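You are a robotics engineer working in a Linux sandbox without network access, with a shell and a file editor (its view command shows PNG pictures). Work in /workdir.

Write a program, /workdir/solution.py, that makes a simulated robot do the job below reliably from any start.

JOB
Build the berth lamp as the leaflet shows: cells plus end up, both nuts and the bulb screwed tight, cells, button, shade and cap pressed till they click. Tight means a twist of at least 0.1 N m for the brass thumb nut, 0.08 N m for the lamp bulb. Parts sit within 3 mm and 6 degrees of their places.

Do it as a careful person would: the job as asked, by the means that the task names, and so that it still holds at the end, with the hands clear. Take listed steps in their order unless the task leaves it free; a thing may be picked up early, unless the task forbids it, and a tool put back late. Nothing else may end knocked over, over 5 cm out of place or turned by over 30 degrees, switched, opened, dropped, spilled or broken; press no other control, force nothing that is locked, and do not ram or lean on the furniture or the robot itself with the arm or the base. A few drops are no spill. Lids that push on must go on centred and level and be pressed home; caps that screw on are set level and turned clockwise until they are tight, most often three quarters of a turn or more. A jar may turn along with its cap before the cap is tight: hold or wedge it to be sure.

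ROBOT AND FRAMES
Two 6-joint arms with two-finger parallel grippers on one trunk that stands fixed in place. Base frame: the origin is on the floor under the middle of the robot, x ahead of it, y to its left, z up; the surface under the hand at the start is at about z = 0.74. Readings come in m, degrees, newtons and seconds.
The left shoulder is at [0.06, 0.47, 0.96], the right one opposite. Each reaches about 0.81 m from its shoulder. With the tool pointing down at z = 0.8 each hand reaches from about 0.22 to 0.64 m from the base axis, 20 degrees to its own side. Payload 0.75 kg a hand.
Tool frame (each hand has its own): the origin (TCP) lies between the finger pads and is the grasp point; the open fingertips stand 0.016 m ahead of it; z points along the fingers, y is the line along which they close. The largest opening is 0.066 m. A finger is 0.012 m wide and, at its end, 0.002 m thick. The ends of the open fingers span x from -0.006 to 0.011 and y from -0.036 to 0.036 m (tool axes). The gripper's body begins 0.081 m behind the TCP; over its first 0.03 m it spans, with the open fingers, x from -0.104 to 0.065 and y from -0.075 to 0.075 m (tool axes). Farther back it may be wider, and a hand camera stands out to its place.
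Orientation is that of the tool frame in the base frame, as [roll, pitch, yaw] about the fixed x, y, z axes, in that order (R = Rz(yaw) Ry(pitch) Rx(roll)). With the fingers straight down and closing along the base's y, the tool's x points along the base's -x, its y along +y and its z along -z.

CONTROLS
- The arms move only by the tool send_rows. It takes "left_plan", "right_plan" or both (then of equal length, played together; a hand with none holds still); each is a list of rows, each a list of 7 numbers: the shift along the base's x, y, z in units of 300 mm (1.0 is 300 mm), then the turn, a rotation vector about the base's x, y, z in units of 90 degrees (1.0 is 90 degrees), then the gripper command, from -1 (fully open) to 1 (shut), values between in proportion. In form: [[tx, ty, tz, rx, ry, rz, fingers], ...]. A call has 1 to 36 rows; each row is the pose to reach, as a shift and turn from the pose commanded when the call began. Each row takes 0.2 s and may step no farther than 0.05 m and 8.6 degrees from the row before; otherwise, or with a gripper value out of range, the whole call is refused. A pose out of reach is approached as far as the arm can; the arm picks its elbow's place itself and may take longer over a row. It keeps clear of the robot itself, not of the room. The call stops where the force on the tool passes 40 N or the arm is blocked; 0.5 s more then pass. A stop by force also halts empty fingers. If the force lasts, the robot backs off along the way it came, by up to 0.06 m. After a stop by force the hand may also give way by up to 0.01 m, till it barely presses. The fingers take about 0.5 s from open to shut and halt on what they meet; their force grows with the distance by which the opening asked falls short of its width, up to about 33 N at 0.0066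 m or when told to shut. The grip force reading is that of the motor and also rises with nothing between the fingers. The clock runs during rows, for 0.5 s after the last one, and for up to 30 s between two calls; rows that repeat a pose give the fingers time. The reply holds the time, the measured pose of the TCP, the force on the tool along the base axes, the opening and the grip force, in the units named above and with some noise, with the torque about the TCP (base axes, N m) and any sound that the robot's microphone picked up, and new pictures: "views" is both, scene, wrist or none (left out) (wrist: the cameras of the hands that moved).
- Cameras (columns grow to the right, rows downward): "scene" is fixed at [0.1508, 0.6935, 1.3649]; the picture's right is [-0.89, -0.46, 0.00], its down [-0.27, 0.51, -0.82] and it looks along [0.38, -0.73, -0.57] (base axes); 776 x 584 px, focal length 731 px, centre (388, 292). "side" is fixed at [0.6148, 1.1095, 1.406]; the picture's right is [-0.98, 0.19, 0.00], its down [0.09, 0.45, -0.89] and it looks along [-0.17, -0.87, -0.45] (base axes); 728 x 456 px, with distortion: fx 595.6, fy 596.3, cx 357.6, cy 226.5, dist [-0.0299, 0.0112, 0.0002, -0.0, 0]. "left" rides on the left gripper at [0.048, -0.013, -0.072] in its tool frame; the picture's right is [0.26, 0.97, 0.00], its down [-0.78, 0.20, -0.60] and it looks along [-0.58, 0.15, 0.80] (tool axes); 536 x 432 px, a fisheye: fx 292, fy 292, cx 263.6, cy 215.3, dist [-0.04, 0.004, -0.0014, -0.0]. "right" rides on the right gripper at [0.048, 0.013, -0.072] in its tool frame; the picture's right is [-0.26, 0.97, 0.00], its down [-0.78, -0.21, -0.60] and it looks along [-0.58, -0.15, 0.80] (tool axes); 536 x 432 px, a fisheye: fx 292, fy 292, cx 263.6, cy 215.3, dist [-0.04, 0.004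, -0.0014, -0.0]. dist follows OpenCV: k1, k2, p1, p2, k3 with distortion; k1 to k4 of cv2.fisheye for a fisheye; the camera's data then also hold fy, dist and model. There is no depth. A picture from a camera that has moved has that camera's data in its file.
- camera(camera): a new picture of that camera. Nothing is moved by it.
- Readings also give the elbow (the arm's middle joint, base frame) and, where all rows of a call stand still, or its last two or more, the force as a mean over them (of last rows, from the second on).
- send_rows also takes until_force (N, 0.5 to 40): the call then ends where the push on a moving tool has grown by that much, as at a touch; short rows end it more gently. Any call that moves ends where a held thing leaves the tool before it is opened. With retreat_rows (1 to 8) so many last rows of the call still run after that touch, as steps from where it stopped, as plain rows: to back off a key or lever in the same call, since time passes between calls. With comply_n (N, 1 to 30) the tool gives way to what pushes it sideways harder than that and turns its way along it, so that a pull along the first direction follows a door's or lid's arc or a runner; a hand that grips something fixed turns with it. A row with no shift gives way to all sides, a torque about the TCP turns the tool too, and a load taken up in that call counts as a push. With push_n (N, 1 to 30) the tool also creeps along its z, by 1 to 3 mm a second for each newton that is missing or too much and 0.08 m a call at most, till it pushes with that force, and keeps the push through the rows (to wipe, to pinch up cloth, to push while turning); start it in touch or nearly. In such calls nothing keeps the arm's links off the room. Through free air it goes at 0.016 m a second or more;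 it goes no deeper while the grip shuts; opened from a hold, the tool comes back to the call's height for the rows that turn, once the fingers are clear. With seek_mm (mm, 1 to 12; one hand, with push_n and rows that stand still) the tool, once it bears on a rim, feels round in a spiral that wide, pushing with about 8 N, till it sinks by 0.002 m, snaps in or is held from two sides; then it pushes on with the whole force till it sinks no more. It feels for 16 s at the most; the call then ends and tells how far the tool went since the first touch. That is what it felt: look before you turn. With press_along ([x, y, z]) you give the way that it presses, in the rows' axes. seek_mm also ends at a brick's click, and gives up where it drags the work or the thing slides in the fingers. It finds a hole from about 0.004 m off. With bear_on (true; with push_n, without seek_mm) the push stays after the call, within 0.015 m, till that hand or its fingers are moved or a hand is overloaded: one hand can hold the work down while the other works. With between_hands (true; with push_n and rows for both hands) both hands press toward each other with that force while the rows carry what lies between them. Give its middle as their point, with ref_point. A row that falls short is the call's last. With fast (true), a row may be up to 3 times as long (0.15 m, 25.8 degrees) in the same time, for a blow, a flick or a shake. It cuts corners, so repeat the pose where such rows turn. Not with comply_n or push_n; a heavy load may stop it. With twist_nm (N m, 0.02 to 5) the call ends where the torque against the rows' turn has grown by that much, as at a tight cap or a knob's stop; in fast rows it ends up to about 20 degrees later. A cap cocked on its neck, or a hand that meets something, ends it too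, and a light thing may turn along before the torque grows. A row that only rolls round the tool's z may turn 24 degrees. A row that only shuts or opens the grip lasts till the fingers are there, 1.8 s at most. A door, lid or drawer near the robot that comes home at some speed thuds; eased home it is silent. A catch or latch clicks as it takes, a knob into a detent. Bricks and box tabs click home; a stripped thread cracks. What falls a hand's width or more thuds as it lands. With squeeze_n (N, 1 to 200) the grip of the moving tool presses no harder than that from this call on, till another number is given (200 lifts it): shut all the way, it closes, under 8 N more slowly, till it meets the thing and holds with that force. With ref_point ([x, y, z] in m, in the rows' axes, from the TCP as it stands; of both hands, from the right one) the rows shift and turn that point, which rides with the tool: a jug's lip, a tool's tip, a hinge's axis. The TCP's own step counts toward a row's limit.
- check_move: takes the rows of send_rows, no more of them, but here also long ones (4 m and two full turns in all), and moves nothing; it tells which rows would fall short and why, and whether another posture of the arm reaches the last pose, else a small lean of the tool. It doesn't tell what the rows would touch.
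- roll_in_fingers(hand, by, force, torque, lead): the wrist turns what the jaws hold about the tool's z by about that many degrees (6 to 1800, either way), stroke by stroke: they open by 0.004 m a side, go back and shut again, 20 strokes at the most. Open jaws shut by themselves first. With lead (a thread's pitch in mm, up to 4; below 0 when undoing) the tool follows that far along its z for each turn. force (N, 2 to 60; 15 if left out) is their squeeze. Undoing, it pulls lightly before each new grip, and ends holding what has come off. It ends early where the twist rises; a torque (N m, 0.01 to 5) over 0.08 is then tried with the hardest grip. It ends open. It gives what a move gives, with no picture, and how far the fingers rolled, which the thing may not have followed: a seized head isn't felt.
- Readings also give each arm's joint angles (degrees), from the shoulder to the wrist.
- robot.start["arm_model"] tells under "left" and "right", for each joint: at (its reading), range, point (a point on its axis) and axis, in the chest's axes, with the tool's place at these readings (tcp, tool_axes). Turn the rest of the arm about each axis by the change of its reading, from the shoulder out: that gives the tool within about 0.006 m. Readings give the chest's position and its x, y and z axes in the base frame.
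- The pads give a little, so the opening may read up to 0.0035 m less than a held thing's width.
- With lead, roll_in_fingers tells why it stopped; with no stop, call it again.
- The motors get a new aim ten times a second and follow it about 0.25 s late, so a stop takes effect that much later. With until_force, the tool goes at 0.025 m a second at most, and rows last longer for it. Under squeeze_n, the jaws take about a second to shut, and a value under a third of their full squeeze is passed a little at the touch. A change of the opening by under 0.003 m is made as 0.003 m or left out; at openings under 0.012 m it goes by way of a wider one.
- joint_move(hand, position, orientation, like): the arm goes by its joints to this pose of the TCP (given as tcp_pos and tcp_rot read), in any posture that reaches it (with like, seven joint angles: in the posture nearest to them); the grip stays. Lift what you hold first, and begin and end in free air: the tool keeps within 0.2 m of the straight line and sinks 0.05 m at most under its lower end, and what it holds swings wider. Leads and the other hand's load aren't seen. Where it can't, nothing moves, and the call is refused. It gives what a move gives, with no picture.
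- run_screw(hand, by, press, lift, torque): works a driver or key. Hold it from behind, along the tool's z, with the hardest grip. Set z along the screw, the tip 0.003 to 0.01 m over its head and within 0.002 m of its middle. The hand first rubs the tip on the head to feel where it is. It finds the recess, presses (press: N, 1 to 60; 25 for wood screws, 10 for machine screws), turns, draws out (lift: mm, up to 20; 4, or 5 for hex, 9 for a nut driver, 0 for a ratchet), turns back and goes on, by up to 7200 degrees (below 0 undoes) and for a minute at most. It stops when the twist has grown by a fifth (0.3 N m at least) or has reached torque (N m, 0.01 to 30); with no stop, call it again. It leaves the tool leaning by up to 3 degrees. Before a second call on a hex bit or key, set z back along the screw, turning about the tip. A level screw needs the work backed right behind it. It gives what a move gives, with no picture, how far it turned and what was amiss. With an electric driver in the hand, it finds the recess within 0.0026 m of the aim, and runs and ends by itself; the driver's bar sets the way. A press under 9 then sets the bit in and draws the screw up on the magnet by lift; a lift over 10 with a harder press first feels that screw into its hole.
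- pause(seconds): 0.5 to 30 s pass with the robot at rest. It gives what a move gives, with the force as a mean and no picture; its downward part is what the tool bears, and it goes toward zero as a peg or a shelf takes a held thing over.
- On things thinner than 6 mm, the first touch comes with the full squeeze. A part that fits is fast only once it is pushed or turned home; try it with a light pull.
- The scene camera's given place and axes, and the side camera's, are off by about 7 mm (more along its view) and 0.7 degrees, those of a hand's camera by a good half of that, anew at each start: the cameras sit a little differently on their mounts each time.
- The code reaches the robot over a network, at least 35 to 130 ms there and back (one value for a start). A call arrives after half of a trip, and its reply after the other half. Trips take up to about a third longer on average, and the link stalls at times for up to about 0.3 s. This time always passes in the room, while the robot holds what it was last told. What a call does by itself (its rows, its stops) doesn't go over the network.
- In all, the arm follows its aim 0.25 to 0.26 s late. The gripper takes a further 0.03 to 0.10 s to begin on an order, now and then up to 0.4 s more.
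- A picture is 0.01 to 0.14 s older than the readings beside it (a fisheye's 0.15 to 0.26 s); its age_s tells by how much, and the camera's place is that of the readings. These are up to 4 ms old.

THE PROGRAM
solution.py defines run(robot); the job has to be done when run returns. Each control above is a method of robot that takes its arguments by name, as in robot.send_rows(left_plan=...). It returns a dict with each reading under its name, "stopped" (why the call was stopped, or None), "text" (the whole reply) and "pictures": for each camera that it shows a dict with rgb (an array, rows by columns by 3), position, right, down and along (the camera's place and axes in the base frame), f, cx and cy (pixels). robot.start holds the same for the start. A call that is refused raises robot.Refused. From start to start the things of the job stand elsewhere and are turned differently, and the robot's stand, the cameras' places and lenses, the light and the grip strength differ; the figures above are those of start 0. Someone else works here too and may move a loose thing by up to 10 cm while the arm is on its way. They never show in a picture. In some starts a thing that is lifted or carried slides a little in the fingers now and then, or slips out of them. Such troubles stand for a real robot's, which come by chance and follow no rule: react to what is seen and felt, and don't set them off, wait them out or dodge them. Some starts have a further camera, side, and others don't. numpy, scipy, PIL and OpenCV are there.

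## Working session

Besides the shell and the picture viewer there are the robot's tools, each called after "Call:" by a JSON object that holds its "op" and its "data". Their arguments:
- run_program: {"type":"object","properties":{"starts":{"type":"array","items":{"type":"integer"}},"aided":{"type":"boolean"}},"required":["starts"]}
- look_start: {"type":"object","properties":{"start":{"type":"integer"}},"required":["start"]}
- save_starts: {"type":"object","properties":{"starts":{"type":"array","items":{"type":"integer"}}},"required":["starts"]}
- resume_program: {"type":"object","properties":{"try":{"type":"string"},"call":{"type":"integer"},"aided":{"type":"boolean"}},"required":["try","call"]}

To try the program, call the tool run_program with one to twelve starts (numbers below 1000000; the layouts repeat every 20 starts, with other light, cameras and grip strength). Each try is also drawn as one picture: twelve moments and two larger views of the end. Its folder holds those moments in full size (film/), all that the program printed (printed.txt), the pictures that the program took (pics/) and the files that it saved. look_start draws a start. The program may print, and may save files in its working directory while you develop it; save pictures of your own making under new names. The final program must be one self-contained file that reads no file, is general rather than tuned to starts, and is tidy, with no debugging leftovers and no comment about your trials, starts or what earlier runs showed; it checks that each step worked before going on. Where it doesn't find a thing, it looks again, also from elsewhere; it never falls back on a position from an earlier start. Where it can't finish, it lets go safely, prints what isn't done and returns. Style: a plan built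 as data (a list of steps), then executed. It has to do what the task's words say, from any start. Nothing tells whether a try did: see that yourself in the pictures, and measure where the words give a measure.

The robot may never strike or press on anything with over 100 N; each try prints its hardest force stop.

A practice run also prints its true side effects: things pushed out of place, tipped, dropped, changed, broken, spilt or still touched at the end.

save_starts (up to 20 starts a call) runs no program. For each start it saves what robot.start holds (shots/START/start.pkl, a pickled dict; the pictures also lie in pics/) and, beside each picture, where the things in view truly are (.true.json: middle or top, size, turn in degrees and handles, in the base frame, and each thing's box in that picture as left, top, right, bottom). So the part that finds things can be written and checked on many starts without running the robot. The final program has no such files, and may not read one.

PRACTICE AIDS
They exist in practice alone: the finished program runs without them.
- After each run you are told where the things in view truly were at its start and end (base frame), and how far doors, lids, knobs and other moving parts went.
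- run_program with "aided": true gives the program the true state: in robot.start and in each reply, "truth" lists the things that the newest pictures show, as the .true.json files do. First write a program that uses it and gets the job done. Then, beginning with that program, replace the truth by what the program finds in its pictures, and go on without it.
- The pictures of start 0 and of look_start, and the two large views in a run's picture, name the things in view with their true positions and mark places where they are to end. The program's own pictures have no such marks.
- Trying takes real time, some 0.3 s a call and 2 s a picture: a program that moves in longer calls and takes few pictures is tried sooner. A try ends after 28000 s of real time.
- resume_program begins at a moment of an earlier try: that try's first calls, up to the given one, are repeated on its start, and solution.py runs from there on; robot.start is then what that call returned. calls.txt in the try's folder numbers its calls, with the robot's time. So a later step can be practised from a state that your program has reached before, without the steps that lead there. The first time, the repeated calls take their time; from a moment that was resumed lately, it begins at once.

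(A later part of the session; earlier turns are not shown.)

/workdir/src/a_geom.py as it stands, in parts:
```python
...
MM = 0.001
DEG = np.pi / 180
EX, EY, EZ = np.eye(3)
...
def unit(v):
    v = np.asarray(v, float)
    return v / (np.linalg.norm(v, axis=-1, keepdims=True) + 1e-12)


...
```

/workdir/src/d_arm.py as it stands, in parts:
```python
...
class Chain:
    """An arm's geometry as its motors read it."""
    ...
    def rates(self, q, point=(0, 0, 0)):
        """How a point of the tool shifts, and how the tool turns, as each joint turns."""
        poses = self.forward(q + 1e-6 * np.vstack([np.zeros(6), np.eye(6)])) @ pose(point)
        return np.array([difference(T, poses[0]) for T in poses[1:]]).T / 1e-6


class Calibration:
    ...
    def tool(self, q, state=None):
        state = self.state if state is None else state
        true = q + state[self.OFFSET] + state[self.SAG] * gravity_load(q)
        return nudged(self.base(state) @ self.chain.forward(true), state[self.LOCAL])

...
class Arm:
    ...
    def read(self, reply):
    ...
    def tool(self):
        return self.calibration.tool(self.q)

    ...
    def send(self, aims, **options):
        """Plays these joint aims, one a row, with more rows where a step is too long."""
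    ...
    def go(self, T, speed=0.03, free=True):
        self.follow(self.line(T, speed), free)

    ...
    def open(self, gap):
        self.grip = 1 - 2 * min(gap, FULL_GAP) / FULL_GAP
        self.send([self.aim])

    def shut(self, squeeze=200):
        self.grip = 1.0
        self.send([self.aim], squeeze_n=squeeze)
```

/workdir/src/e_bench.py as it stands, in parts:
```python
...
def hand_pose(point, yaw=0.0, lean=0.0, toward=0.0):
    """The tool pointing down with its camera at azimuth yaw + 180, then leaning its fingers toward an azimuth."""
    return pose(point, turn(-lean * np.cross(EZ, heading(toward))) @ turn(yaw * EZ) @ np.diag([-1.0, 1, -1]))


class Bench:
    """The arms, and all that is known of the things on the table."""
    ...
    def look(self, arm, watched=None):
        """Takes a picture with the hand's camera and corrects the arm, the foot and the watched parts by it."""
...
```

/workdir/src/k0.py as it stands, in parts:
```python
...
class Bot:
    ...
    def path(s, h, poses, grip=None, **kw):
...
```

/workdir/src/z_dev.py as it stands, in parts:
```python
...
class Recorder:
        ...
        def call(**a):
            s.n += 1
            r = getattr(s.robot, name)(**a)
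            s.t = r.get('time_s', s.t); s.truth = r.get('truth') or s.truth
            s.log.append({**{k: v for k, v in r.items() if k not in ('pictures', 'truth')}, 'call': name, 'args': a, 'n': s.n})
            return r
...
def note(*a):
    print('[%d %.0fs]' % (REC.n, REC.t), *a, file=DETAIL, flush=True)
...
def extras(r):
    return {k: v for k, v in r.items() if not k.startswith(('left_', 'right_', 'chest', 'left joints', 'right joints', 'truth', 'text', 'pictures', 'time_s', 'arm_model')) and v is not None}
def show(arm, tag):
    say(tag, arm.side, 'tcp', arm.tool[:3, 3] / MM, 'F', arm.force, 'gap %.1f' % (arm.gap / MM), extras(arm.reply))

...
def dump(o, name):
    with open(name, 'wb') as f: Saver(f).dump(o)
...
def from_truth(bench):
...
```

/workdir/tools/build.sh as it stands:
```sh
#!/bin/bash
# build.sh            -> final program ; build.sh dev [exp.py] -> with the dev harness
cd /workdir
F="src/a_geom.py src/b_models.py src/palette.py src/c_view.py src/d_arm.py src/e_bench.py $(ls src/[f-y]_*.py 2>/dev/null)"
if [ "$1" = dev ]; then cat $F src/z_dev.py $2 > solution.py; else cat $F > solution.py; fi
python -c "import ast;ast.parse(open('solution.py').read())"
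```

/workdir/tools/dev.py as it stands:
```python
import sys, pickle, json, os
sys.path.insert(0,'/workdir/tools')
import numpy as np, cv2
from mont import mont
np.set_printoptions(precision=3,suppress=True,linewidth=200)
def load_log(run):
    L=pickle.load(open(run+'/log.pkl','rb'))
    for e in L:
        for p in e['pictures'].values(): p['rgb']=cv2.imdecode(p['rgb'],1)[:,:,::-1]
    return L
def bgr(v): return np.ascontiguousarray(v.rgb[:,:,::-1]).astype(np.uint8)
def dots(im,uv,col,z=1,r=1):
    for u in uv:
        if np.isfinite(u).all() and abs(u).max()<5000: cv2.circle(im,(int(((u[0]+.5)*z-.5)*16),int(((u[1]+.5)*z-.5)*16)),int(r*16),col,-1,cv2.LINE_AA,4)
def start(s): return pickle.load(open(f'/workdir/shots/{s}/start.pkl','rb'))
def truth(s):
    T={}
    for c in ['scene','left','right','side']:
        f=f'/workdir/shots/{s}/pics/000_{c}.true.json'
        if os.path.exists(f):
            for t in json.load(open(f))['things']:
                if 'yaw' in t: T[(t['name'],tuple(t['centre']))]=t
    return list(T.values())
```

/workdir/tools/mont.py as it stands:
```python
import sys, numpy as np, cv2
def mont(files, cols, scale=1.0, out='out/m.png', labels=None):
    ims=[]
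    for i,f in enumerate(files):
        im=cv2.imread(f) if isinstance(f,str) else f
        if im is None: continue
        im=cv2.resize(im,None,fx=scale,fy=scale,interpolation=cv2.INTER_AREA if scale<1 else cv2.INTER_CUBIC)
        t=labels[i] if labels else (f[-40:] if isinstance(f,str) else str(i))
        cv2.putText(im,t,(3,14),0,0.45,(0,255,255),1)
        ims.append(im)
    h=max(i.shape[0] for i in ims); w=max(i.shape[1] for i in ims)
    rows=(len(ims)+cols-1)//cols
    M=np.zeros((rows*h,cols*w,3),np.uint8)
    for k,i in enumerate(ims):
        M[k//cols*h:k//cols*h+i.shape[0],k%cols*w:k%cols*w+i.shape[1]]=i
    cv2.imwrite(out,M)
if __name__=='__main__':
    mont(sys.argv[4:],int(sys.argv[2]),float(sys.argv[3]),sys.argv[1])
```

```bash
cd /workdir; cat > exp/e6.py <<'E'

def experiment(robot):
    b = Bench(robot); T = from_truth(b)
    L, R = b.arms['left'], b.arms['right']
    D = []
    def rec(arm, tag, **k):
        r = arm.reply
        D.append(dict(tag=tag, side=arm.side, aim=arm.aim.copy(), q=arm.q.copy(), F=np.array(r.get(arm.side + '_mean force', arm.force)), M=np.array(r[arm.side + '_torque']), stopped=r['stopped'], **k))
        pickle.dump(D, open('data.pkl', 'wb'))
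    R.go(hand_pose([0.33, -0.33, 0.98]))
    L.go(hand_pose([0.32, 0.10, 0.90], -50 * DEG)); b.look(L)
    L.go(hand_pose([0.28, 0.02, 0.80], -50 * DEG)); b.look(L); L.shut()
    L.go(hand_pose([0.28, 0.02, 0.755], -50 * DEG), 0.008, free=False); rec(L, 'touch'); show(L, 'touch')
    K = np.array([43, 140, 140, 10, 37, 10.])
    q0 = L.q.copy()
    def press(F, tag):
        J = L.chain.rates(q0, (0.004, 0, 0.016))
        aim = L.friction.aim(q0, 0) + J[:3].T @ np.array(F, float) / K
        L.send([L.aim + (aim - L.aim) * k / 3 for k in (1, 2, 3, 3, 3, 3)]); rec(L, tag, want=F)
        note(tag, F, 'tcp', L.tool[:3, 3] / MM, D[-1]['F'], extras(L.reply))
    for f in (5, 10, 15, 20, 25, 30, 25, 20, 15, 10, 5, 10, 20): press((0, 0, -f), 'z')
    rad = unit((L.tool[:3, 3] - L.chain.shoulder) * [1, 1, 0]); tan = np.cross(EZ, rad)
    for d in (rad, tan):
        for f in (3, 6, 9, 6, 3, 0, -3, -6, -9, -6, -3, 0): press(d * f - 20 * EZ, 'side')
    press((0, 0, 0), 'off')
    L.go(hand_pose([0.28, 0.02, 0.77], -50 * DEG), free=False)
    for n in (8, 20):
        L.call('send_rows', left_plan=[[0, 0, 0, 0, 0, 0, 1]] * 25, push_n=n, views='none'); rec(L, 'push'); show(L, 'push_n %d' % n); note(L.reply['text'][-500:])
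        L.call('pause', seconds=1); rec(L, 'after'); show(L, 'after')
    L.call('send_rows', left_plan=[[0, 0, 0.1, 0, 0, 0, 1]] * 4, views='none'); show(L, 'up 30')
    # fine moves in free air
    R.go(hand_pose([0.32, -0.02, 0.86], 50 * DEG) if 0 else hand_pose([0.45, -0.12, 0.93], 50 * DEG))
    q0 = R.q.copy(); rng = np.random.default_rng(0); lead = R.friction.lead.copy(); c = lambda q: R.friction.aim(q, 0)
    for k in range(16):
        t = q0 + rng.uniform(-.5, .5, 6) * DEG; back = 2 * lead + 1 * DEG; before = R.q.copy()
        a = c(t) + lead
        R.send([a - back - 1 * DEG] * 2 + [a - back / 2, a, a, a, c(t)]); rec(R, 'return', target=t, before=before)
    for k in range(16):
        t = q0 + rng.uniform(-.5, .5, 6) * DEG; before = R.q.copy()
        R.send([c(t) + (-1) ** i * amp * (lead + 0.15 * DEG) for i, amp in enumerate(np.linspace(2.6, 0.8, 12))] + [c(t)]); rec(R, 'degauss', target=t, before=before)
    for k in range(40):
        before = R.q.copy(); amp = rng.uniform(0.8, 2.6, 6) * (lead + 0.15 * DEG) * np.where(before > q0, -1, 1)
        R.send([c(before), c(before) + amp, c(before)]); rec(R, 'pulse', amp=amp, before=before)
E
tools/build.sh dev exp/e6.py
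```

```text
(no output)
```

Call:
{"op": "run_program", "data": {"starts": [0,1,2], "aided": true}}

```text
start 0: the program ran to its end; ended at 256 s after 124 calls; force stops 9, the hardest at 45 N; side effects: none; picture: runs/008_start0/film.png
truly, at the start (base frame, m): contact plate middle [0.593, 0.14, 0.76], turned -78.0 degrees; green cell middle [0.498, 0.324, 0.747], turned -95.0 degrees; green cell middle [0.473, 0.14, 0.78], turned -90.0 degrees; green cell middle [0.375, 0.057, 0.747], turned 47.0 degrees; brass thumb nut middle [0.436, 0.301, 0.749], turned 21.0 degrees; brass thumb nut middle [0.56, 0.246, 0.761], turned -124.0 degrees; lamp bulb middle [0.416, -0.329, 0.752], turned 140.0 degrees; dimmer button middle [0.415, -0.153, 0.748], turned 69.0 degrees; lamp shade middle [0.598, -0.17, 0.815], turned -90.0 degrees; shade cap middle [0.44, -0.256, 0.762], turned 103.0 degrees; lamp foot middle [0.533, -0.02, 0.789], turned -90.0 degrees; lamp parts board middle [0.553, -0.02, 0.753], turned -90.0 degrees
truly, at the end (base frame, m): contact plate middle [0.593, 0.14, 0.76], turned -78.0 degrees; green cell middle [0.498, 0.324, 0.747], turned -95.0 degrees; green cell middle [0.473, 0.14, 0.78], turned -90.0 degrees; green cell middle [0.375, 0.057, 0.747], turned 47.0 degrees; brass thumb nut middle [0.436, 0.301, 0.749], turned 21.0 degrees; brass thumb nut middle [0.56, 0.246, 0.761], turned -124.0 degrees; lamp bulb middle [0.416, -0.329, 0.752], turned 140.0 degrees; dimmer button middle [0.415, -0.153, 0.748], turned 69.0 degrees; lamp shade middle [0.598, -0.17, 0.815], turned -90.0 degrees; shade cap middle [0.44, -0.256, 0.762], turned 103.0 degrees; lamp foot middle [0.533, -0.02, 0.789], turned -90.0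 degrees; lamp parts board middle [0.553, -0.02, 0.753], turned -90.0 degrees; lamp leaflet middle [0.818, 0.002, 0.873], turned -91.0 degrees
[7 12s] touch left tcp [279.89  19.79 756.12] F [-1.   3.  -0.1] gap 0.0 {}
[47 81s] push_n 8 left tcp [324.49  28.24 756.97] F [-7.4 10.4 10.7] gap 0.0 {'stops so far': '9, the hardest at 45 N'}
[48 83s] after left tcp [324.57  28.09 756.99] F [-6.8  8.8 11.4] gap 0.0 {'stops so far': '9, the hardest at 45 N'}
[49 88s] push_n 20 left tcp [324.87  27.77 756.61] F [-10.6  13.5  22.1] gap 0.0 {'stops so far': '9, the hardest at 45 N'}
[50 90s] after left tcp [324.87  27.77 756.61] F [-9.  13.8 22.2] gap 0.0 {'stops so far': '9, the hardest at 45 N'}
[51 91s] up 30 left tcp [323.09  33.34 756.94] F [ 0.4 -0.6 -4. ] gap 0.0 {'stops so far': '9, the hardest at 45 N'}

start 1: the program ran to its end; ended at 263 s after 124 calls; force stops 9, the hardest at 51 N; side effects: none; picture: runs/008_start1/film.png
truly, at the start (base frame, m): contact plate middle [0.593, 0.19, 0.76], turned -78.0 degrees; green cell middle [0.526, 0.288, 0.759], turned -2.0 degrees; green cell middle [0.473, 0.19, 0.78], turned -90.0 degrees; green cell middle [0.411, 0.092, 0.747], turned -158.0 degrees; brass thumb nut middle [0.455, 0.366, 0.749], turned 154.0 degrees; brass thumb nut middle [0.659, 0.306, 0.761], turned -163.0 degrees; lamp bulb middle [0.45, -0.226, 0.764], turned 133.0 degrees; dimmer button middle [0.394, -0.165, 0.748], turned 81.0 degrees; lamp shade middle [0.598, -0.12, 0.815], turned -90.0 degrees; shade cap middle [0.463, -0.302, 0.75], turned 94.0 degrees; lamp foot middle [0.533, 0.03, 0.789], turned -90.0 degrees; lamp parts board middle [0.553, 0.03, 0.753], turned -90.0 degrees; red t-shirt middle [0.676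, 0.487, 0.784], its own corners (two of the hem, then the upper outer ends) [[0.77, 0.496, 0.743], [0.666, 0.468, 0.742], [0.757, 0.616, 0.752], [0.745, 0.428, 0.741]], the middle of its top edge [0.566, 0.52, 0.745], 12% lying open
truly, at the end (base frame, m): contact plate middle [0.593, 0.19, 0.76], turned -78.0 degrees; green cell middle [0.526, 0.288, 0.759], turned -2.0 degrees; green cell middle [0.473, 0.19, 0.78], turned -90.0 degrees; green cell middle [0.411, 0.092, 0.747], turned -158.0 degrees; brass thumb nut middle [0.455, 0.366, 0.749], turned 154.0 degrees; brass thumb nut middle [0.659, 0.306, 0.761], turned -163.0 degrees; lamp bulb middle [0.45, -0.226, 0.764], turned 133.0 degrees; dimmer button middle [0.394, -0.165, 0.748], turned 81.0 degrees; lamp shade middle [0.598, -0.12, 0.815], turned -90.0 degrees; shade cap middle [0.463, -0.302, 0.75], turned 94.0 degrees; lamp foot middle [0.533, 0.03, 0.789], turned -90.0 degrees; lamp parts board middle [0.553, 0.03, 0.753], turned -90.0 degrees; lamp leaflet middle [0.811, 0.091, 0.873], turned -90.0 degrees
[7 14s] touch left tcp [280.79  20.08 756.78] F [ 3.1 -5.8  5. ] gap 0.0 {}
[47 84s] push_n 8 left tcp [323.36  25.18 757.35] F [-8.  12.7 10.8] gap 0.0 {'stops so far': '9, the hardest at 51 N'}
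[48 86s] after left tcp [323.43  25.03 757.36] F [-6.4  9.3 10.3] gap 0.0 {'stops so far': '9, the hardest at 51 N'}
[49 92s] push_n 20 left tcp [323.56  24.65 757.13] F [-8.8 15.1 20.5] gap 0.0 {'stops so far': '9, the hardest at 51 N'}
[50 93s] after left tcp [323.55  24.68 757.17] F [-10.   14.9  21.3] gap 0.0 {'stops so far': '9, the hardest at 51 N'}
[51 95s] up 30 left tcp [321.41  30.32 757.61] F [ 0.1 -1.6 -3.7] gap 0.0 {'stops so far': '9, the hardest at 51 N'}

start 2: the program ran to its end; ended at 12 s after 7 calls; force stops 1, the hardest at 43 N; side effects: none; picture: runs/008_start2/film.png
truly, at the start (base frame, m): contact plate middle [0.593, 0.19, 0.76], turned -78.0 degrees; green cell middle [0.48, 0.397, 0.747], turned -57.0 degrees; green cell middle [0.41, 0.185, 0.747], turned 3.0 degrees; green cell middle [0.396, 0.139, 0.747], turned -52.0 degrees; brass thumb nut middle [0.474, 0.296, 0.761], turned -70.0 degrees; brass thumb nut middle [0.571, 0.314, 0.761], turned -29.0 degrees; lamp bulb middle [0.545, -0.315, 0.752], turned -8.0 degrees; dimmer button middle [0.39, -0.205, 0.748], turned -180.0 degrees; lamp shade middle [0.598, -0.12, 0.815], turned -90.0 degrees; shade cap middle [0.434, -0.113, 0.762], turned 62.0 degrees; lamp foot middle [0.533, 0.03, 0.789], turned -90.0 degrees; lamp parts board middle [0.553, 0.03, 0.753], turned -90.0 degrees
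truly, at the end (base frame, m): contact plate middle [0.593, 0.19, 0.76], turned -78.0 degrees; green cell middle [0.48, 0.397, 0.747], turned -57.0 degrees; green cell middle [0.41, 0.185, 0.747], turned 3.0 degrees; green cell middle [0.396, 0.139, 0.747], turned -52.0 degrees; brass thumb nut middle [0.474, 0.296, 0.761], turned -70.0 degrees; brass thumb nut middle [0.571, 0.314, 0.761], turned -29.0 degrees; lamp bulb middle [0.545, -0.315, 0.752], turned -8.0 degrees; dimmer button middle [0.39, -0.205, 0.748], turned -180.0 degrees; lamp shade middle [0.598, -0.12, 0.815], turned -90.0 degrees; shade cap middle [0.434, -0.113, 0.762], turned 62.0 degrees; lamp foot middle [0.533, 0.03, 0.789], turned -90.0 degrees; lamp parts board middle [0.553, 0.03, 0.753], turned -90.0 degrees; blue shorts middle [0.674, -0.501, 0.773], its own corners (two of the hem, then the upper outer ends) [[0.72, -0.511, 0.741], [0.711, -0.381, 0.741], [0.606, -0.383, 0.746], [0.581, -0.531, 0.742]], the middle of its top edge [0.654, -0.425, 0.741], 18% lying open
Traceback (most recent call last):
  File "solution.py", line 1025, in run
    (globals().get('experiment') or _run)(REC)
    ~~~~~~~~~~~~~~~~~~~~~~~~~~~~~~~~~~~~~^^^^^
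  File "solution.py", line 1042, in experiment
    L.go(hand_pose([0.28, 0.02, 0.755], -50 * DEG), 0.008, free=False); rec(L, 'touch'); show(L, 'touch')
    ~~~~^^^^^^^^^^^^^^^^^^^^^^^^^^^^^^^^^^^^^^^^^^^^^^^^^^^^^^^^^^^^^^
  File "solution.py", line 855, in go
    self.follow(self.line(T, speed), free)
    ~~~~~~~~~~~^^^^^^^^^^^^^^^^^^^^^^^^^^^
  File "solution.py", line 843, in follow
    raise Failed(f'the {self.side} arm was stopped: {self.reply["stopped"]}')
<run_path>.Failed: the left arm was stopped: stopped in row 8 (left hand): the force on the tool passed its limit at 43 N (the readings are from after the stop); the commanded pose is now the measured one
```

```bash
cd /workdir; cut -c1-230 runs/008_start0/detail.txt | head -48; tail -5 runs/008_start2/calls.txt | cut -c1-300
```

```text
[7 12s] touch left tcp [279.89  19.79 756.12] F [-1.   3.  -0.1] gap 0.0 {}
[8 14s] z (0, 0, -5) tcp [279.89  19.87 756.11] [ 3.35 -5.05  6.11] {}
[9 16s] z (0, 0, -10) tcp [280.03  19.93 756.08] [ 4.37 -7.06 14.95] {}
[10 18s] z (0, 0, -15) tcp [280.04  20.01 756.21] [ 5.66 -9.52 22.11] {}
[11 20s] z (0, 0, -20) tcp [280.16  20.13 756.27] [ 3.72 -4.51 29.1 ] {}
[12 21s] z (0, 0, -25) tcp [278.36  18.4  756.35] [ 7.27 -9.7  38.18] {'stopped': 'stopped in row 5 (left hand): the force on the tool passed its limit at 45 N (the readings are from after the stop); the commanded pose is now the 
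[13 22s] z (0, 0, -30) tcp [278.55  18.51 756.36] [ 3.   -7.7  38.31] {'stopped': 'stopped in row 5 (left hand): the force on the tool passed its limit at 45 N (the readings are from after the stop); the commanded pose is now the 
[14 24s] z (0, 0, -25) tcp [278.54  18.54 756.29] [  6.72 -12.17  35.26] {'stopped': 'stopped in row 5 (left hand): the force on the tool passed its limit at 43 N (the readings are from after the stop); the commanded pose is now t
[15 26s] z (0, 0, -20) tcp [278.77  18.76 756.45] [ 2.12 -2.31 26.97] {'stops so far': '3, the hardest at 45 N'}
[16 27s] z (0, 0, -15) tcp [278.77  18.64 756.48] [-0.78  0.77 19.91] {'stops so far': '3, the hardest at 45 N'}
[17 29s] z (0, 0, -10) tcp [278.66  18.54 756.35] [-1.18  0.99 14.03] {'stops so far': '3, the hardest at 45 N'}
[18 31s] z (0, 0, -5) tcp [278.52  18.8  756.39] [-2.35  2.68  5.57] {'stops so far': '3, the hardest at 45 N'}
[19 33s] z (0, 0, -10) tcp [278.63  18.77 756.36] [ 2.62 -6.43 17.48] {'stops so far': '3, the hardest at 45 N'}
[20 34s] z (0, 0, -20) tcp [278.83  18.85 756.43] [ 4.65 -9.96 33.96] {'stops so far': '3, the hardest at 45 N'}
[21 36s] side [  1.31  -2.7  -20.  ] tcp [278.84  18.73 756.4 ] [ 0.27  0.11 34.76] {'stops so far': '3, the hardest at 45 N'}
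[22 38s] side [  2.62  -5.4  -20.  ] tcp [278.93  18.79 756.15] [-5.68 12.14 35.29] {'stops so far': '3, the hardest at 45 N'}
[23 39s] side [  3.93  -8.1  -20.  ] tcp [278.55  18.81 756.03] [-1.5 -0.8  3.8] {'stopped': 'stopped in row 3 (left hand): the force on the tool passed its limit at 45 N (the readings are from after the stop); the commanded pose 
[24 41s] side [  2.62  -5.4  -20.  ] tcp [278.87  18.85 756.18] [-2.83  6.56 37.44] {'stops so far': '4, the hardest at 45 N'}
[25 43s] side [  1.31  -2.7  -20.  ] tcp [278.88  18.93 756.26] [-3.3   7.06 35.34] {'stops so far': '4, the hardest at 45 N'}
[26 44s] side [  0.  -0. -20.] tcp [278.74  19.13 756.27] [ 1.11 -1.79 30.63] {'stops so far': '4, the hardest at 45 N'}
[27 46s] side [ -1.31   2.7  -20.  ] tcp [278.72  19.21 756.4 ] [  6.38 -12.41  28.92] {'stops so far': '4, the hardest at 45 N'}
[28 48s] side [ -2.62   5.4  -20.  ] tcp [278.81  19.39 756.58] [ 11.8  -23.28  28.  ] {'stops so far': '4, the hardest at 45 N'}
[29 49s] side [ -3.93   8.1  -20.  ] tcp [278.15  20.11 756.1 ] [-0.7 -1.2  1.8] {'stopped': 'stopped in row 3 (left hand): the force on the tool passed its limit at 44 N (the readings are from after the stop); the commanded pose 
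[30 51s] side [ -2.62   5.4  -20.  ] tcp [278.68  21.   756.35] [  7.55 -14.58  26.24] {'stops so far': '5, the hardest at 45 N'}
[31 53s] side [ -1.31   2.7  -20.  ] tcp [278.67  20.9  756.37] [  6.79 -11.91  29.97] {'stops so far': '5, the hardest at 45 N'}
[32 54s] side [  0.  -0. -20.] tcp [278.61  20.74 756.38] [ 1.04 -0.57 31.51] {'stops so far': '5, the hardest at 45 N'}
[33 56s] side [  2.7    1.31 -20.  ] tcp [278.67  20.66 756.31] [-10.6   -9.49  31.02] {'stops so far': '5, the hardest at 45 N'}
[34 58s] side [  5.4    2.62 -20.  ] tcp [279.7   21.84 756.29] [-21.22 -10.64  31.49] {'stopped': 'stopped in row 6 (left hand): the force on the tool passed its limit at 45 N (the readings are from after the stop); the commanded
[35 59s] side [  8.1    3.93 -20.  ] tcp [291.23  28.27 756.65] [-21.93 -15.85  29.42] {'stopped': 'stopped in row 5 (left hand): the force on the tool passed its limit at 43 N (the readings are from after the stop); the commanded
[36 61s] side [  5.4    2.62 -20.  ] tcp [292.85  29.39 756.42] [-16.62  -4.52  33.02] {'stops so far': '7, the hardest at 45 N'}
[37 62s] side [  2.7    1.31 -20.  ] tcp [292.4   29.35 756.36] [ 0.5 -0.5  5.6] {'stopped': 'stopped in row 1 (left hand): the force on the tool passed its limit at 41 N (the readings are from after the stop); the commanded pose 
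[38 64s] side [  0.   0. -20.] tcp [292.23  29.25 756.43] [ 6.63  5.89 32.27] {'stops so far': '8, the hardest at 45 N'}
[39 65s] side [ -2.7   -1.31 -20.  ] tcp [293.19  29.94 756.36] [ 1.5 -1.8  0.9] {'stopped': 'stopped in row 3 (left hand): the force on the tool passed its limit at 45 N (the readings are from after the stop); the commanded pose 
[40 66s] side [ -5.4   -2.62 -20.  ] tcp [287.15  26.5  756.23] [22.3  6.8 26.2] {'left hand out of reach, approached as far as the arm can': "row 3 (row 3: the arm would meet the robot's body; short by 0.024 m and 2.0 degrees)", 
[41 67s] side [ -8.1   -3.93 -20.  ] tcp [287.15  26.49 756.23] [20.9  8.4 26.3] {'left hand out of reach, approached as far as the arm can': "row 1 (row 1: the arm would meet the robot's body; short by 0.008 m and 1.0 degrees)", 
[42 68s] side [ -5.4   -2.62 -20.  ] tcp [287.67  26.89 756.21] [ 5.37 12.33 25.56] {'stops so far': '9, the hardest at 45 N'}
[43 70s] side [ -2.7   -1.31 -20.  ] tcp [287.13  26.07 756.21] [-6.56  4.96 28.77] {'stops so far': '9, the hardest at 45 N'}
[44 72s] side [  0.   0. -20.] tcp [287.99  26.65 756.09] [-22.31   6.95  30.06] {'stops so far': '9, the hardest at 45 N'}
[45 74s] off (0, 0, 0) tcp [320.86  29.65 763.91] [-2.53  3.95 -0.2 ] {'stops so far': '9, the hardest at 45 N'}
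[47 81s] push_n 8 left tcp [324.49  28.24 756.97] F [-7.4 10.4 10.7] gap 0.0 {'stops so far': '9, the hardest at 45 N'}
[47 81s] _tcp_rot: [179.9, 0.2, 179.9]
right_contact_force: [0.4, 0.2, 0.0]
right_mean force: [0.06, 0.08, -0.03]
right_torque: [0.0, 0.0, 0.0]
right_finger_gap: 0.066
right_grip_force: 0.1
right_joint angles: [27.5, -8.0, 0.0, 114.6, 0.0, 73.2, 27.6]
right_elbow: [0.0748, -0.462, 1.265]
3 6.3 s camera
4 8.9 s send_rows
5 8.9 s camera
6 10.2 s send_rows
7 12.1 s send_rows
```

```bash
cd /workdir; cat > tools/lib.py <<'E'
import sys, os, pickle, json, glob
sys.path.insert(0,'/workdir/tools')
import numpy as np, cv2
from mont import mont
from dev import dots, bgr, start, truth
_F=['a_geom','b_models','palette','c_view','d_arm','e_bench']+[os.path.basename(f)[:-3] for f in sorted(glob.glob('/workdir/src/[f-y]_*.py'))]
exec(''.join(open('/workdir/src/%s.py'%f).read() for f in _F))
np.set_printoptions(precision=2,suppress=True,linewidth=200)
U=np.repeat([MM,DEG],3)
E
cat > tools/an11.py <<'E'
exec(open('/workdir/tools/lib.py').read())
import matplotlib
E
cat > tools/an11.py <<'E'
exec(open('/workdir/tools/lib.py').read())
for s in (0,1):
    D=pickle.load(open(f'runs/008_start{s}/data.pkl','rb'))
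    ch=Chain([0.06,0.47,0.96])
    X=[];Y=[]
    for d in D:
        if d['tag'] in('z','side') and not d['stopped']:
            J=ch.rates(d['q']); tau=J.T@np.r_[d['F'],d['M']]
            X.append((d['aim']-d['q'])/DEG); Y.append(-tau)
            if s==0: print(d['tag'],X[-1],Y[-1])
    X=np.array(X)[:-4];Y=np.array(Y)[:-4]
    for j in range(6):
        p=np.polyfit(X[:,j]*DEG,Y[:,j],1); print('j',j,'K',p,'res',np.std(Y[:,j]-np.polyval(p,X[:,j]*DEG)))
    print('q',D[3]['q']/DEG)
    for tag in('return','degauss'):
        E=np.array([(d['q']-d['target'])/DEG for d in D if d['tag']==tag]); print(tag,'mean',E.mean(0),'sd',E.std(0))
    P=[d for d in D if d['tag']=='pulse']
    for j in range(6):
        a=np.array([(d['amp'][j]/DEG,(d['q'][j]-d['before'][j])/DEG) for d in P]); a=a[np.argsort(a[:,0])]
        print('pulse',j,' '.join('%.2f:%.2f'%tuple(x) for x in a[::2]))
E
python tools/an11.py
```

```text
z [ 0.   -0.61  0.27  0.17 -0.06  0.01] [ 0.4   4.    3.42  0.18  0.88 -0.01]
z [ 0.02  0.43  0.7   0.34 -0.02  0.02] [ 0.43  8.84  6.35  0.18  1.25 -0.03]
z [0.04 1.56 0.99 0.5  0.15 0.03] [ 0.47 13.    9.15  0.28  1.81 -0.03]
z [0.15 2.63 1.38 0.38 0.21 0.32] [ 0.72 15.87  9.34  0.27  1.2  -0.05]
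z [0.03 2.69 1.31 0.09 0.47 0.24] [ 0.32 14.3   7.88  0.32  0.73  0.12]
z [ 0.03  1.63  0.9  -0.09  0.44  0.24] [-0.18 10.06  4.77  0.04  0.05 -0.01]
z [-0.07  0.51  0.59 -0.    0.28  0.01] [-0.26  7.    3.16 -0.18 -0.05 -0.06]
z [-0.08 -0.52  0.15 -0.16  0.18  0.  ] [-0.46  2.37  0.37 -0.14 -0.41 -0.02]
z [-0.06  0.51  0.61 -0.01  0.19  0.02] [-0.21  9.82  6.47  0.02  0.98 -0.02]
z [-0.04  2.59  1.51  0.36  0.19  0.03] [-0.21 18.86 11.95  0.22  1.71  0.11]
side [-0.01  2.32  1.01  0.19 -0.75  0.03] [ 0.19 16.91  7.98  0.15 -0.58 -0.02]
side [ 0.01  2.03  0.53  0.12 -1.71  0.07] [ 0.13 14.44  3.14  0.07 -3.23  0.02]
side [-0.02  2.18  0.22  0.18 -1.32  0.05] [ 0.16 16.44  5.64  0.15 -2.32  0.05]
side [-0.03  2.47  0.68  0.28 -0.33  0.03] [ 0.05 15.85  5.48  0.15 -1.85  0.03]
side [-0.03  2.73  1.17  0.32  0.58  0.04] [ 0.02 15.95  8.44  0.23  0.56  0.07]
side [-0.01  3.01  1.67  0.31  1.51  0.03] [ 0.07 17.48 12.38  0.26  2.87  0.06]
side [0.1  3.31 2.13 0.1  2.48 0.01] [ 0.13 19.55 16.71  0.26  5.34  0.03]
side [ 0.11  3.29  2.12  0.27  2.08 -0.01] [ 0.25 17.03 13.02  0.12  3.75 -0.1 ]
side [0.15 3.02 1.66 0.07 1.09 0.09] [ 0.44 17.69 12.27  0.27  2.55 -0.03]
side [0.12 2.73 1.2  0.08 0.09 0.  ] [ 0.37 15.91  7.99  0.2   0.08 -0.03]
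side [-2.1   2.7   1.26 -2.31  0.09 -0.64] [-6.56 16.16  8.87 -2.6   0.63 -0.28]
side [-3.36  2.75  1.11 -1.86 -0.16 -0.5 ] [-8.3  15.54  6.53 -2.63 -0.82 -0.04]
side [ 1.38  2.79  1.1   1.8  -0.22  0.7 ] [ 4.09 15.43  6.78  1.92 -0.82  0.22]
side [ 5.35  2.77  1.07  6.   -0.19  0.45] [11.29 13.64  7.58  4.39  0.38  0.13]
side [ 7.35  2.77  1.07  9.08 -0.21  0.53] [11.01 13.22  6.79  4.34 -0.07  0.16]
side [ 5.26  2.75  1.11  6.5  -0.26  0.26] [ 5.32 11.04  3.05  1.77 -1.79 -0.11]
side [ 2.79  2.63  1.37  4.57 -0.45 -0.02] [-1.54 12.65  4.03 -0.73 -1.76 -0.22]
side [ 0.68  2.59  1.41  2.2  -0.49  0.14] [-8.03 11.71  1.32 -3.21 -3.18 -0.23]
j 0 K [133.67  -0.02] res 0.5027556169682911
j 1 K [212.24   6.19] res 1.458208191226032
j 2 K [365.98   0.99] res 1.3700057988098957
j 3 K [49.04 -0.08] res 0.3090119567307868
j 4 K [108.25   0.2 ] res 0.7311785237675714
j 5 K [15.67 -0.01] res 0.06004055523156487
q [64.53 45.97 78.99 -2.59 55.67 12.3 ]
return mean [ 0.1   0.05 -0.14  0.01  0.08 -0.  ] sd [0.06 0.19 0.32 0.06 0.18 0.1 ]
degauss mean [ 0.02 -0.06 -0.2  -0.13 -0.06 -0.04] sd [0.05 0.1  0.21 0.06 0.15 0.09]
pulse 0 -0.92:-0.09 -0.88:-0.24 -0.83:-0.05 -0.82:-0.17 -0.73:-0.25 -0.71:-0.20 -0.62:-0.21 -0.43:-0.16 -0.40:-0.19 -0.34:-0.08 0.34:0.00 0.40:0.02 0.55:0.22 0.62:0.18 0.65:0.17 0.70:0.15 0.74:0.21 0.76:0.19 0.79:0.12 0.87:0.23
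pulse 1 -3.62:-1.20 -3.30:-0.86 -3.20:-0.68 -3.09:-0.51 -2.61:-0.36 -2.60:-0.34 -2.32:-0.27 -2.23:-0.17 -2.19:-0.17 -1.92:-0.03 -1.35:-0.01 -1.30:-0.01 1.60:0.07 1.69:0.14 1.95:0.14 2.53:0.47 2.60:0.48 3.01:0.86 3.04:0.66 3.27:0.98
pulse 2 -1.23:-0.55 0.52:-0.16 0.54:-0.22 0.59:0.03 0.62:-0.17 0.68:-0.18 0.82:-0.02 0.89:-0.17 0.98:-0.08 1.02:-0.08 1.08:0.03 1.13:-0.19 1.21:-0.16 1.30:-0.01 1.33:0.15 1.39:0.09 1.45:0.36 1.50:0.21 1.51:-0.18 1.52:0.20
pulse 3 -0.89:-0.14 -0.74:-0.08 -0.72:-0.19 -0.63:-0.08 -0.57:-0.42 -0.50:-0.14 -0.40:-0.31 -0.33:-0.22 0.33:0.05 0.35:0.11 0.36:0.04 0.40:0.11 0.53:0.12 0.59:0.08 0.68:0.03 0.72:0.31 0.74:0.09 0.81:0.22 0.85:0.33 0.87:0.06
pulse 4 -1.11:-0.13 -1.07:-0.39 -1.01:-0.06 -1.01:-0.23 -0.99:-0.31 -0.82:-0.44 -0.76:-0.11 -0.64:-0.20 -0.55:0.11 -0.42:-0.03 -0.36:-0.05 0.41:0.04 0.49:0.14 0.63:0.05 0.68:0.02 0.73:0.15 0.75:0.02 0.76:0.00 0.86:-0.08 0.93:0.50
pulse 5 -1.03:-0.42 -0.92:-0.14 -0.88:-0.32 -0.76:-0.40 -0.71:-0.17 -0.58:-0.10 -0.48:-0.22 0.32:0.13 0.38:0.09 0.41:-0.03 0.44:0.02 0.49:-0.00 0.56:0.08 0.60:0.16 0.63:0.24 0.76:0.08 0.84:0.21 0.86:0.09 0.89:0.09 1.00:0.13
j 0 K [144.36   0.03] res 0.5615040179230744
j 1 K [230.43   5.9 ] res 1.4479047769525921
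j 2 K [382.64   0.49] res 1.514453183752226
j 3 K [49.33  0.01] res 0.2842403419987576
j 4 K [133.57   0.3 ] res 0.6520923419888414
j 5 K [14.56  0.  ] res 0.06553748135818653
q [64.4  45.11 80.   -0.1  53.29 14.22]
return mean [-0.04 -0.06  0.13 -0.02  0.02  0.11] sd [0.07 0.15 0.23 0.07 0.11 0.11]
degauss mean [-0.08 -0.19  0.04 -0.19 -0.15  0.11] sd [0.05 0.08 0.14 0.07 0.13 0.13]
pulse 0 -0.86:-0.22 -0.72:-0.33 -0.60:-0.25 -0.32:-0.06 0.33:0.04 0.38:-0.04 0.39:0.04 0.50:0.07 0.54:-0.02 0.60:0.13 0.63:0.11 0.63:-0.01 0.69:-0.07 0.71:-0.05 0.74:0.06 0.76:0.17 0.79:-0.02 0.81:0.13 0.84:0.02 0.88:-0.07
pulse 1 -3.76:-1.22 -3.42:-1.02 -3.23:-1.14 -2.71:-0.63 -2.41:-0.42 -2.31:-0.22 -2.27:-0.29 1.18:0.00 1.39:-0.00 1.66:-0.03 1.76:0.09 2.00:0.07 2.18:0.10 2.62:0.34 2.70:0.58 2.70:0.57 2.86:0.69 3.15:0.70 3.29:0.81 3.39:1.03
pulse 2 -1.59:-0.06 -1.57:-0.32 -1.51:-0.40 -1.45:0.05 -1.28:-0.12 -1.26:-0.12 -1.14:-0.09 -1.09:-0.32 -1.03:-0.13 -0.92:-0.17 -0.85:-0.10 -0.69:0.02 -0.61:-0.04 -0.54:0.32 0.56:0.02 0.71:0.10 1.02:0.11 1.35:0.40 1.38:0.52 1.56:0.03
pulse 3 -0.84:-0.15 -0.73:-0.28 -0.36:-0.35 -0.30:-0.22 0.33:0.07 0.35:0.00 0.39:0.05 0.40:-0.00 0.48:0.19 0.53:0.11 0.57:0.02 0.58:-0.02 0.63:-0.17 0.68:-0.01 0.72:-0.10 0.73:0.23 0.74:0.21 0.81:-0.16 0.86:0.01 0.89:0.16
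pulse 4 -1.02:-0.40 -0.77:-0.30 -0.43:-0.16 0.37:-0.15 0.43:-0.09 0.50:-0.16 0.56:-0.20 0.60:-0.24 0.66:-0.19 0.69:0.12 0.73:0.05 0.77:-0.04 0.77:0.25 0.83:0.04 0.87:0.10 0.92:0.12 1.03:0.50 1.03:0.08 1.09:0.00 1.13:-0.45
pulse 5 -1.00:-0.12 -0.92:0.02 -0.91:-0.18 -0.88:-0.08 -0.75:0.07 -0.73:-0.38 -0.61:-0.20 -0.60:-0.19 -0.57:-0.17 -0.55:-0.18 -0.45:0.22 -0.38:-0.11 -0.33:-0.06 0.41:0.22 0.48:0.07 0.52:0.28 0.76:0.23 0.82:0.17 0.86:0.19 1.03:-0.00
```

```bash
cd /workdir; cat > tools/an12.py <<'E'
exec(open('/workdir/tools/lib.py').read())
K=np.array([139,220,375,49,120,15.])
for s in (0,1):
    D=pickle.load(open(f'runs/008_start{s}/data.pkl','rb'))
    P=[d for d in D if d['tag']=='pulse']
    A=np.array([d['amp'] for d in P])/DEG; Y=np.array([d['q']-d['before'] for d in P])/DEG; Q=np.array([d['before'] for d in P])/DEG
    for j in range(6):
        X=np.c_[A,np.ones(len(A)),Q[:,j]-Q[:,j].mean()]
        c=np.linalg.lstsq(X,Y[:,j],rcond=None)[0]; print(j,c,'res %.3f'%np.std(Y[:,j]-X@c))
    print(np.c_[A[:14,[0,2,4]],Y[:14,[0,2,4]],Q[:14,[0,2,4]]])
L=pickle.load(open('runs/007_start0/log.pkl','rb'))
ch=Chain([0.06,0.47,0.96])
for e in L[33:50]:
    if 'left_tcp_pos' in e: print(e['n'],e['left_tcp_pos'],e['left_contact_force'],e.get('left_mean force'),e['left_torque'])
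E
python tools/an12.py; python - <<'E'
import pickle
L=pickle.load(open('/workdir/runs/008_start2/log.pkl','rb'))
print(L[-1]['text'][:900]); print([[round(x*300,1) for x in r[:3]] for r in L[-1]['args']['left_plan']]); print(L[-2]['left_tcp_pos'])
E
```

```text
0 [ 0.25 -0.   -0.   -0.02 -0.   -0.02  0.01  0.02] res 0.058
1 [ 0.05  0.26 -0.15  0.03  0.02  0.01  0.25  0.36] res 0.178
2 [-0.02 -0.01  0.23  0.03  0.01  0.03 -0.27 -0.03] res 0.171
3 [ 0.02  0.02  0.02  0.24  0.01  0.03 -0.05  0.  ] res 0.095
4 [ 0.04  0.02  0.   -0.02  0.11 -0.04  0.03 -0.33] res 0.148
5 [-0.03 -0.01  0.01 -0.01  0.01  0.23 -0.06  0.14] res 0.097
[[ 0.62  1.52  0.36  0.18  0.2   0.12 41.79 60.12 82.99]
 [-0.91 -0.81  0.89 -0.18 -0.33  0.11 41.97 60.32 83.1 ]
 [ 0.65  1.5   0.75  0.17 -0.24  0.31 41.79 59.99 83.22]
 [-0.4   0.54 -0.42 -0.19 -0.22 -0.03 41.96 59.75 83.53]
 [ 0.84  1.45 -1.08  0.28  0.36 -0.33 41.77 59.53 83.5 ]
 [-0.33  1.4   0.75 -0.04  0.53  0.02 42.05 59.89 83.17]
 [-0.71 -1.23  0.76 -0.2  -0.55  0.   42.01 60.42 83.19]
 [ 0.34  0.68  0.74  0.   -0.18  0.39 41.81 59.88 83.19]
 [ 0.4   1.33 -1.    0.02 -0.28  0.03 41.81 59.69 83.58]
 [ 0.7   0.54 -0.66  0.15 -0.1  -0.09 41.83 59.41 83.61]
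 [-0.92  0.99 -1.05 -0.09 -0.16 -0.   41.98 59.31 83.51]
 [-0.73  1.33 -0.99 -0.25  0.15 -0.31 41.88 59.15 83.51]
 [ 0.51  1.05  0.68  0.17 -0.41  0.42 41.63 59.3  83.2 ]
 [ 0.76  0.62 -1.01  0.09 -0.17 -0.23 41.8  58.9  83.62]]
0 [ 0.15 -0.   -0.    0.    0.02  0.03 -0.07 -0.09] res 0.069
1 [ 0.01  0.27  0.03 -0.05  0.11  0.04 -0.19  0.31] res 0.189
2 [-0.07 -0.01  0.25  0.01 -0.06 -0.02  0.17  0.3 ] res 0.154
3 [ 0.04  0.01  0.01  0.12 -0.04 -0.05 -0.05 -0.35] res 0.102
4 [ 0.05  0.02  0.03  0.02  0.17  0.03 -0.11 -0.03] res 0.151
5 [ 0.01 -0.01 -0.03 -0.02  0.    0.21  0.03  0.11] res 0.106
[[ 0.6  -1.58  0.37  0.13 -0.52  0.09 41.75 60.81 82.49]
 [ 0.88  0.85  0.91  0.03  0.17  0.18 41.89 60.29 82.58]
 [ 0.63  1.56  0.77  0.16  0.03  0.31 41.91 60.47 82.77]
 [-0.38  0.56 -0.43 -0.16  0.02 -0.16 42.07 60.5  83.07]
 [ 0.81  1.5   1.11  0.13  0.48 -0.01 41.9  60.52 82.92]
 [-0.32 -1.45  0.77 -0.06 -0.12 -0.04 42.03 61.   82.91]
 [ 0.69 -1.28  0.77 -0.07 -0.41  0.25 41.98 60.88 82.87]
 [ 0.33  0.71 -0.76  0.05  0.1   0.14 41.91 60.46 83.12]
 [ 0.39  1.38 -1.02  0.03  0.52 -0.4  41.96 60.56 83.27]
 [-0.68 -0.56  0.67 -0.18  0.04  0.03 41.99 61.08 82.86]
 [ 0.89 -1.03  1.07  0.01 -0.13  0.07 41.81 61.12 82.9 ]
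 [ 0.71 -1.38 -1.01 -0.05 -0.   -0.4  41.82 60.99 82.97]
 [ 0.5  -1.09  0.69  0.07 -0.32  0.12 41.77 60.99 82.57]
 [ 0.73  0.65  1.03 -0.    0.03  0.5  41.83 60.67 82.69]]
35 [0.5352, -0.0195, 0.7895] [-0.7, 0.6, 10.7] [-0.55, 0.6, 10.03] [-0.06, -0.17, -0.07]
37 [0.527, -0.012, 0.7897] [-18.9, 20.0, 14.9] None [-0.14, 0.22, -0.25]
38 [0.5269, -0.012, 0.7898] [3.2, -8.6, 8.1] None [0.24, -0.02, 0.4]
39 [0.526, -0.0105, 0.7898] [1.7, -5.6, 4.6] None [-0.09, 0.46, 0.06]
40 [0.5247, -0.0067, 0.7906] [-0.3, 0.1, -2.2] None [0.09, -0.04, 0.12]
41 [0.522, -0.0058, 0.7913] [-6.0, 7.3, -1.7] None [0.13, -0.07, 0.17]
42 [0.5234, -0.0034, 0.7923] [3.0, -6.3, -6.2] None [0.22, 0.03, 0.11]
45 [0.5125, 0.0093, 0.7929] [-11.0, 15.0, 3.3] None [-0.09, 0.25, 0.02]
46 [0.312, -0.0546, 0.8018] [-2.3, 6.8, -3.3] None [0.19, -0.09, 0.14]
49 [0.321, -0.0722, 0.7789] [2.0, -5.1, 4.2] None [0.01, 0.09, -0.13]
50 [0.3204, -0.0713, 0.779] [-0.3, -2.0, 2.5] [0.46, 0.06, 2.81] [-0.17, 0.02, -0.23]
time_s: 12.1
left_tcp_pos: [0.2813, 0.0129, 0.7577]
left_tcp_rot: [-179.1, 0.9, 130.8]
left_contact_force: [1.1, -2.1, 0.9]
left_torque: [0.07, 0.11, 0.04]
left_finger_gap: 0.0
left_grip_force: 0.1
left_joint angles: [63.9, 45.7, 0.0, 78.6, 0.8, 54.6, 14.2]
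left_elbow: [0.173, 0.2399, 1.127]
right_tcp_pos: [0.3305, -0.3298, 0.9777]
right_tcp_rot: [-179.7, 0.1, 179.9]
right_contact_force: [-0.2, -1.6, 0.2]
right_torque: [0.03, 0.05, 0.04]
right_finger_gap: 0.066
right_grip_force: 0.2
right_joint angles: [27.6, -7.9, 0.0, 114.9, -0.3, 73.1, 27.7]
right_elbow: [0.0762, -0.4619, 1.2651]
left joints allow a turn about the tool's z of: [190.0, -160.0]
chest position: [0.0001, -0.0002, 0.96]
chest axes: [[1.0, 0.0, 0.0], [0.0, 1.0, 0.0001], [0.0, -0.0001, 1.0]]
stops so far: 1, the hardest at 43 N
stopped in row 8 (left hand): the force on the tool passed its limit at 43 N (the readings are fro
[[-2.3, 1.8, -18.2], [-0.8, -1.3, -23.7], [-0.6, -1.8, -31.2], [-0.4, -2.4, -38.7], [-0.2, -2.9, -46.3], [-0.0, -3.4, -53.8], [-0.0, -3.4, -53.8], [-0.0, -3.4, -53.8], [-0.0, -3.4, -53.8], [1.4, -3.5, -44.6]]
[0.2812, 0.0159, 0.7827]
```

```bash
cd /workdir; python - <<'E'
import pickle, numpy as np
np.set_printoptions(precision=2,suppress=True,linewidth=200)
for s in (2,0):
  L=pickle.load(open(f'/workdir/runs/008_start{s}/log.pkl','rb'))
  c=None
  for e in L[:7]:
    if 'left_tcp_pos' in e:
        r=np.array(e['args'].get('left_plan',[[0]*7]))
        print(e['n'],e['time_s'],e['left_tcp_pos'],e['left_joint angles'],len(r),r[-2:,:3].ravel()*300,e['left_contact_force'])
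E
cat runs/008_start2/pics/000_left.json | head -c 300; cat exp/e4.py | head -60
```

```text
1 3.3 [0.3621, 0.2093, 1.0175] [40.7, 8.4, 0.0, 87.5, 0.2, 84.7, 40.7] 1 [0 0 0] [-1.2, -0.7, -0.4]
2 6.3 [0.3205, 0.099, 0.8965] [55.0, 23.9, 0.0, 88.4, -0.2, 67.8, 4.9] 12 [ -39.98 -113.99 -122.78  -40.51 -111.59 -114.71] [2.4, -3.3, -0.3]
4 8.9 [0.2812, 0.0156, 0.7826] [63.7, 42.7, 0.0, 79.1, 1.1, 57.4, 13.9] 9 [ -39.3   -88.39 -121.43  -37.24  -87.22 -112.45] [-0.9, 2.5, -1.8]
6 10.2 [0.2812, 0.0159, 0.7827] [63.7, 42.7, 0.0, 79.1, 1.1, 57.5, 13.9] 1 [0. 0. 0.] [-1.5, 2.4, -2.0]
7 12.1 [0.2813, 0.0129, 0.7577] [63.9, 45.7, 0.0, 78.6, 0.8, 54.6, 14.2] 10 [ -0.04  -3.44 -53.8    1.41  -3.46 -44.61] [1.1, -2.1, 0.9]
1 2.9 [0.3319, 0.1247, 1.0553] [51.8, 16.8, 0.0, 68.4, 0.0, 95.7, 51.7] 1 [0 0 0] [-4.1, 4.0, -2.8]
2 5.9 [0.3197, 0.0994, 0.8953] [55.1, 24.2, 0.0, 88.3, -0.3, 68.2, 5.0] 12 [ -13.1   -26.86 -166.54   -9.78  -27.72 -154.05] [1.7, -2.9, -1.7]
4 8.5 [0.2831, 0.0213, 0.8003] [64.3, 40.8, 0.0, 78.7, -2.1, 60.8, 12.5] 9 [ -37.55  -82.09 -103.91  -36.72  -81.09  -95.22] [-0.4, 3.5, -1.4]
6 9.8 [0.283, 0.0216, 0.8006] [64.3, 40.8, 0.0, 78.7, -2.1, 61.0, 12.5] 1 [0. 0. 0.] [-2.2, 3.7, -1.5]
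7 12.4 [0.282, 0.0209, 0.7541] [64.6, 46.1, 0.0, 78.7, -2.6, 56.0, 12.3] 10 [ -1.19  -1.93 -55.3   -0.16  -1.34 -46.59] [-1.0, 3.0, -0.1]
{"position": [0.315, 0.1962, 1.0898], "right": [-0.2572, 0.9663, 0.0083], "down": [0.7801, 0.2026, 0.5921], "along": [0.5704, 0.1588, -0.8059], "f": 292.0, "cx": 263.6, "cy": 215.3, "fy": 292.0, "dist": [-0.04, 0.004, -0.0014, -0.0], "model": "fisheye", "age_s": 0.208}
def run(robot):
    b = Bot(robot)
    try:
        body(b)
    finally:
        b.save()

def body(b):
    h = 'left'
    b.go('right', [0.32, -0.30, 1.0], tool(0), hold=2)
    b.go(h, [0.35, 0.02, 0.88], tool(-30), hold=2)
    b.call('joint_move', hand='left', position=[0.35, 0.02, 0.88], orientation=list(Rot.from_matrix(tool(-30)).as_euler('xyz', degrees=True)))
    q0 = ik(h, *b.cmd[h])
    def to(q, tag, n=1):
        b.path(h, [fk(h, q)] * n); b.log[-1]['id'] = tag
    for j, amp in ((0, 1.0), (1, 3.0), (2, 2.0), (4, 2.0)):
        e = np.eye(6)[j] * np.pi / 180
        to(q0 - amp * e, (j, 'back')); to(q0, (j, 'fwd'))
        for s in (0.5, 1, 3):
            b.call('pause', seconds=s); b.log[-1]['id'] = (j, 'pause')
        for k in range(1, 15):
            to(q0 + 0.04 * k * e, (j, 'step'))
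        to(q0 + amp * e, (j, 'back')); to(q0, (j, 'rev'))
        for k in range(1, 9):
            to(q0 - 0.1 * k * e, (j, 'step'))
        # decaying swing
        for c in (0.0, 0.3, -0.2):
            b.path(h, [fk(h, q0 + (c + a * amp * 0.8) * e) for a in (1, 1, -0.85, -0.85, 0.7, 0.7, -0.58, -0.58, 0.47, 0.47, -0.38, -0.38, 0.3, 0.3, -0.2, -0.2, 0.1, 0.1, 0)]); b.log[-1]['id'] = (j, 'swing')
```

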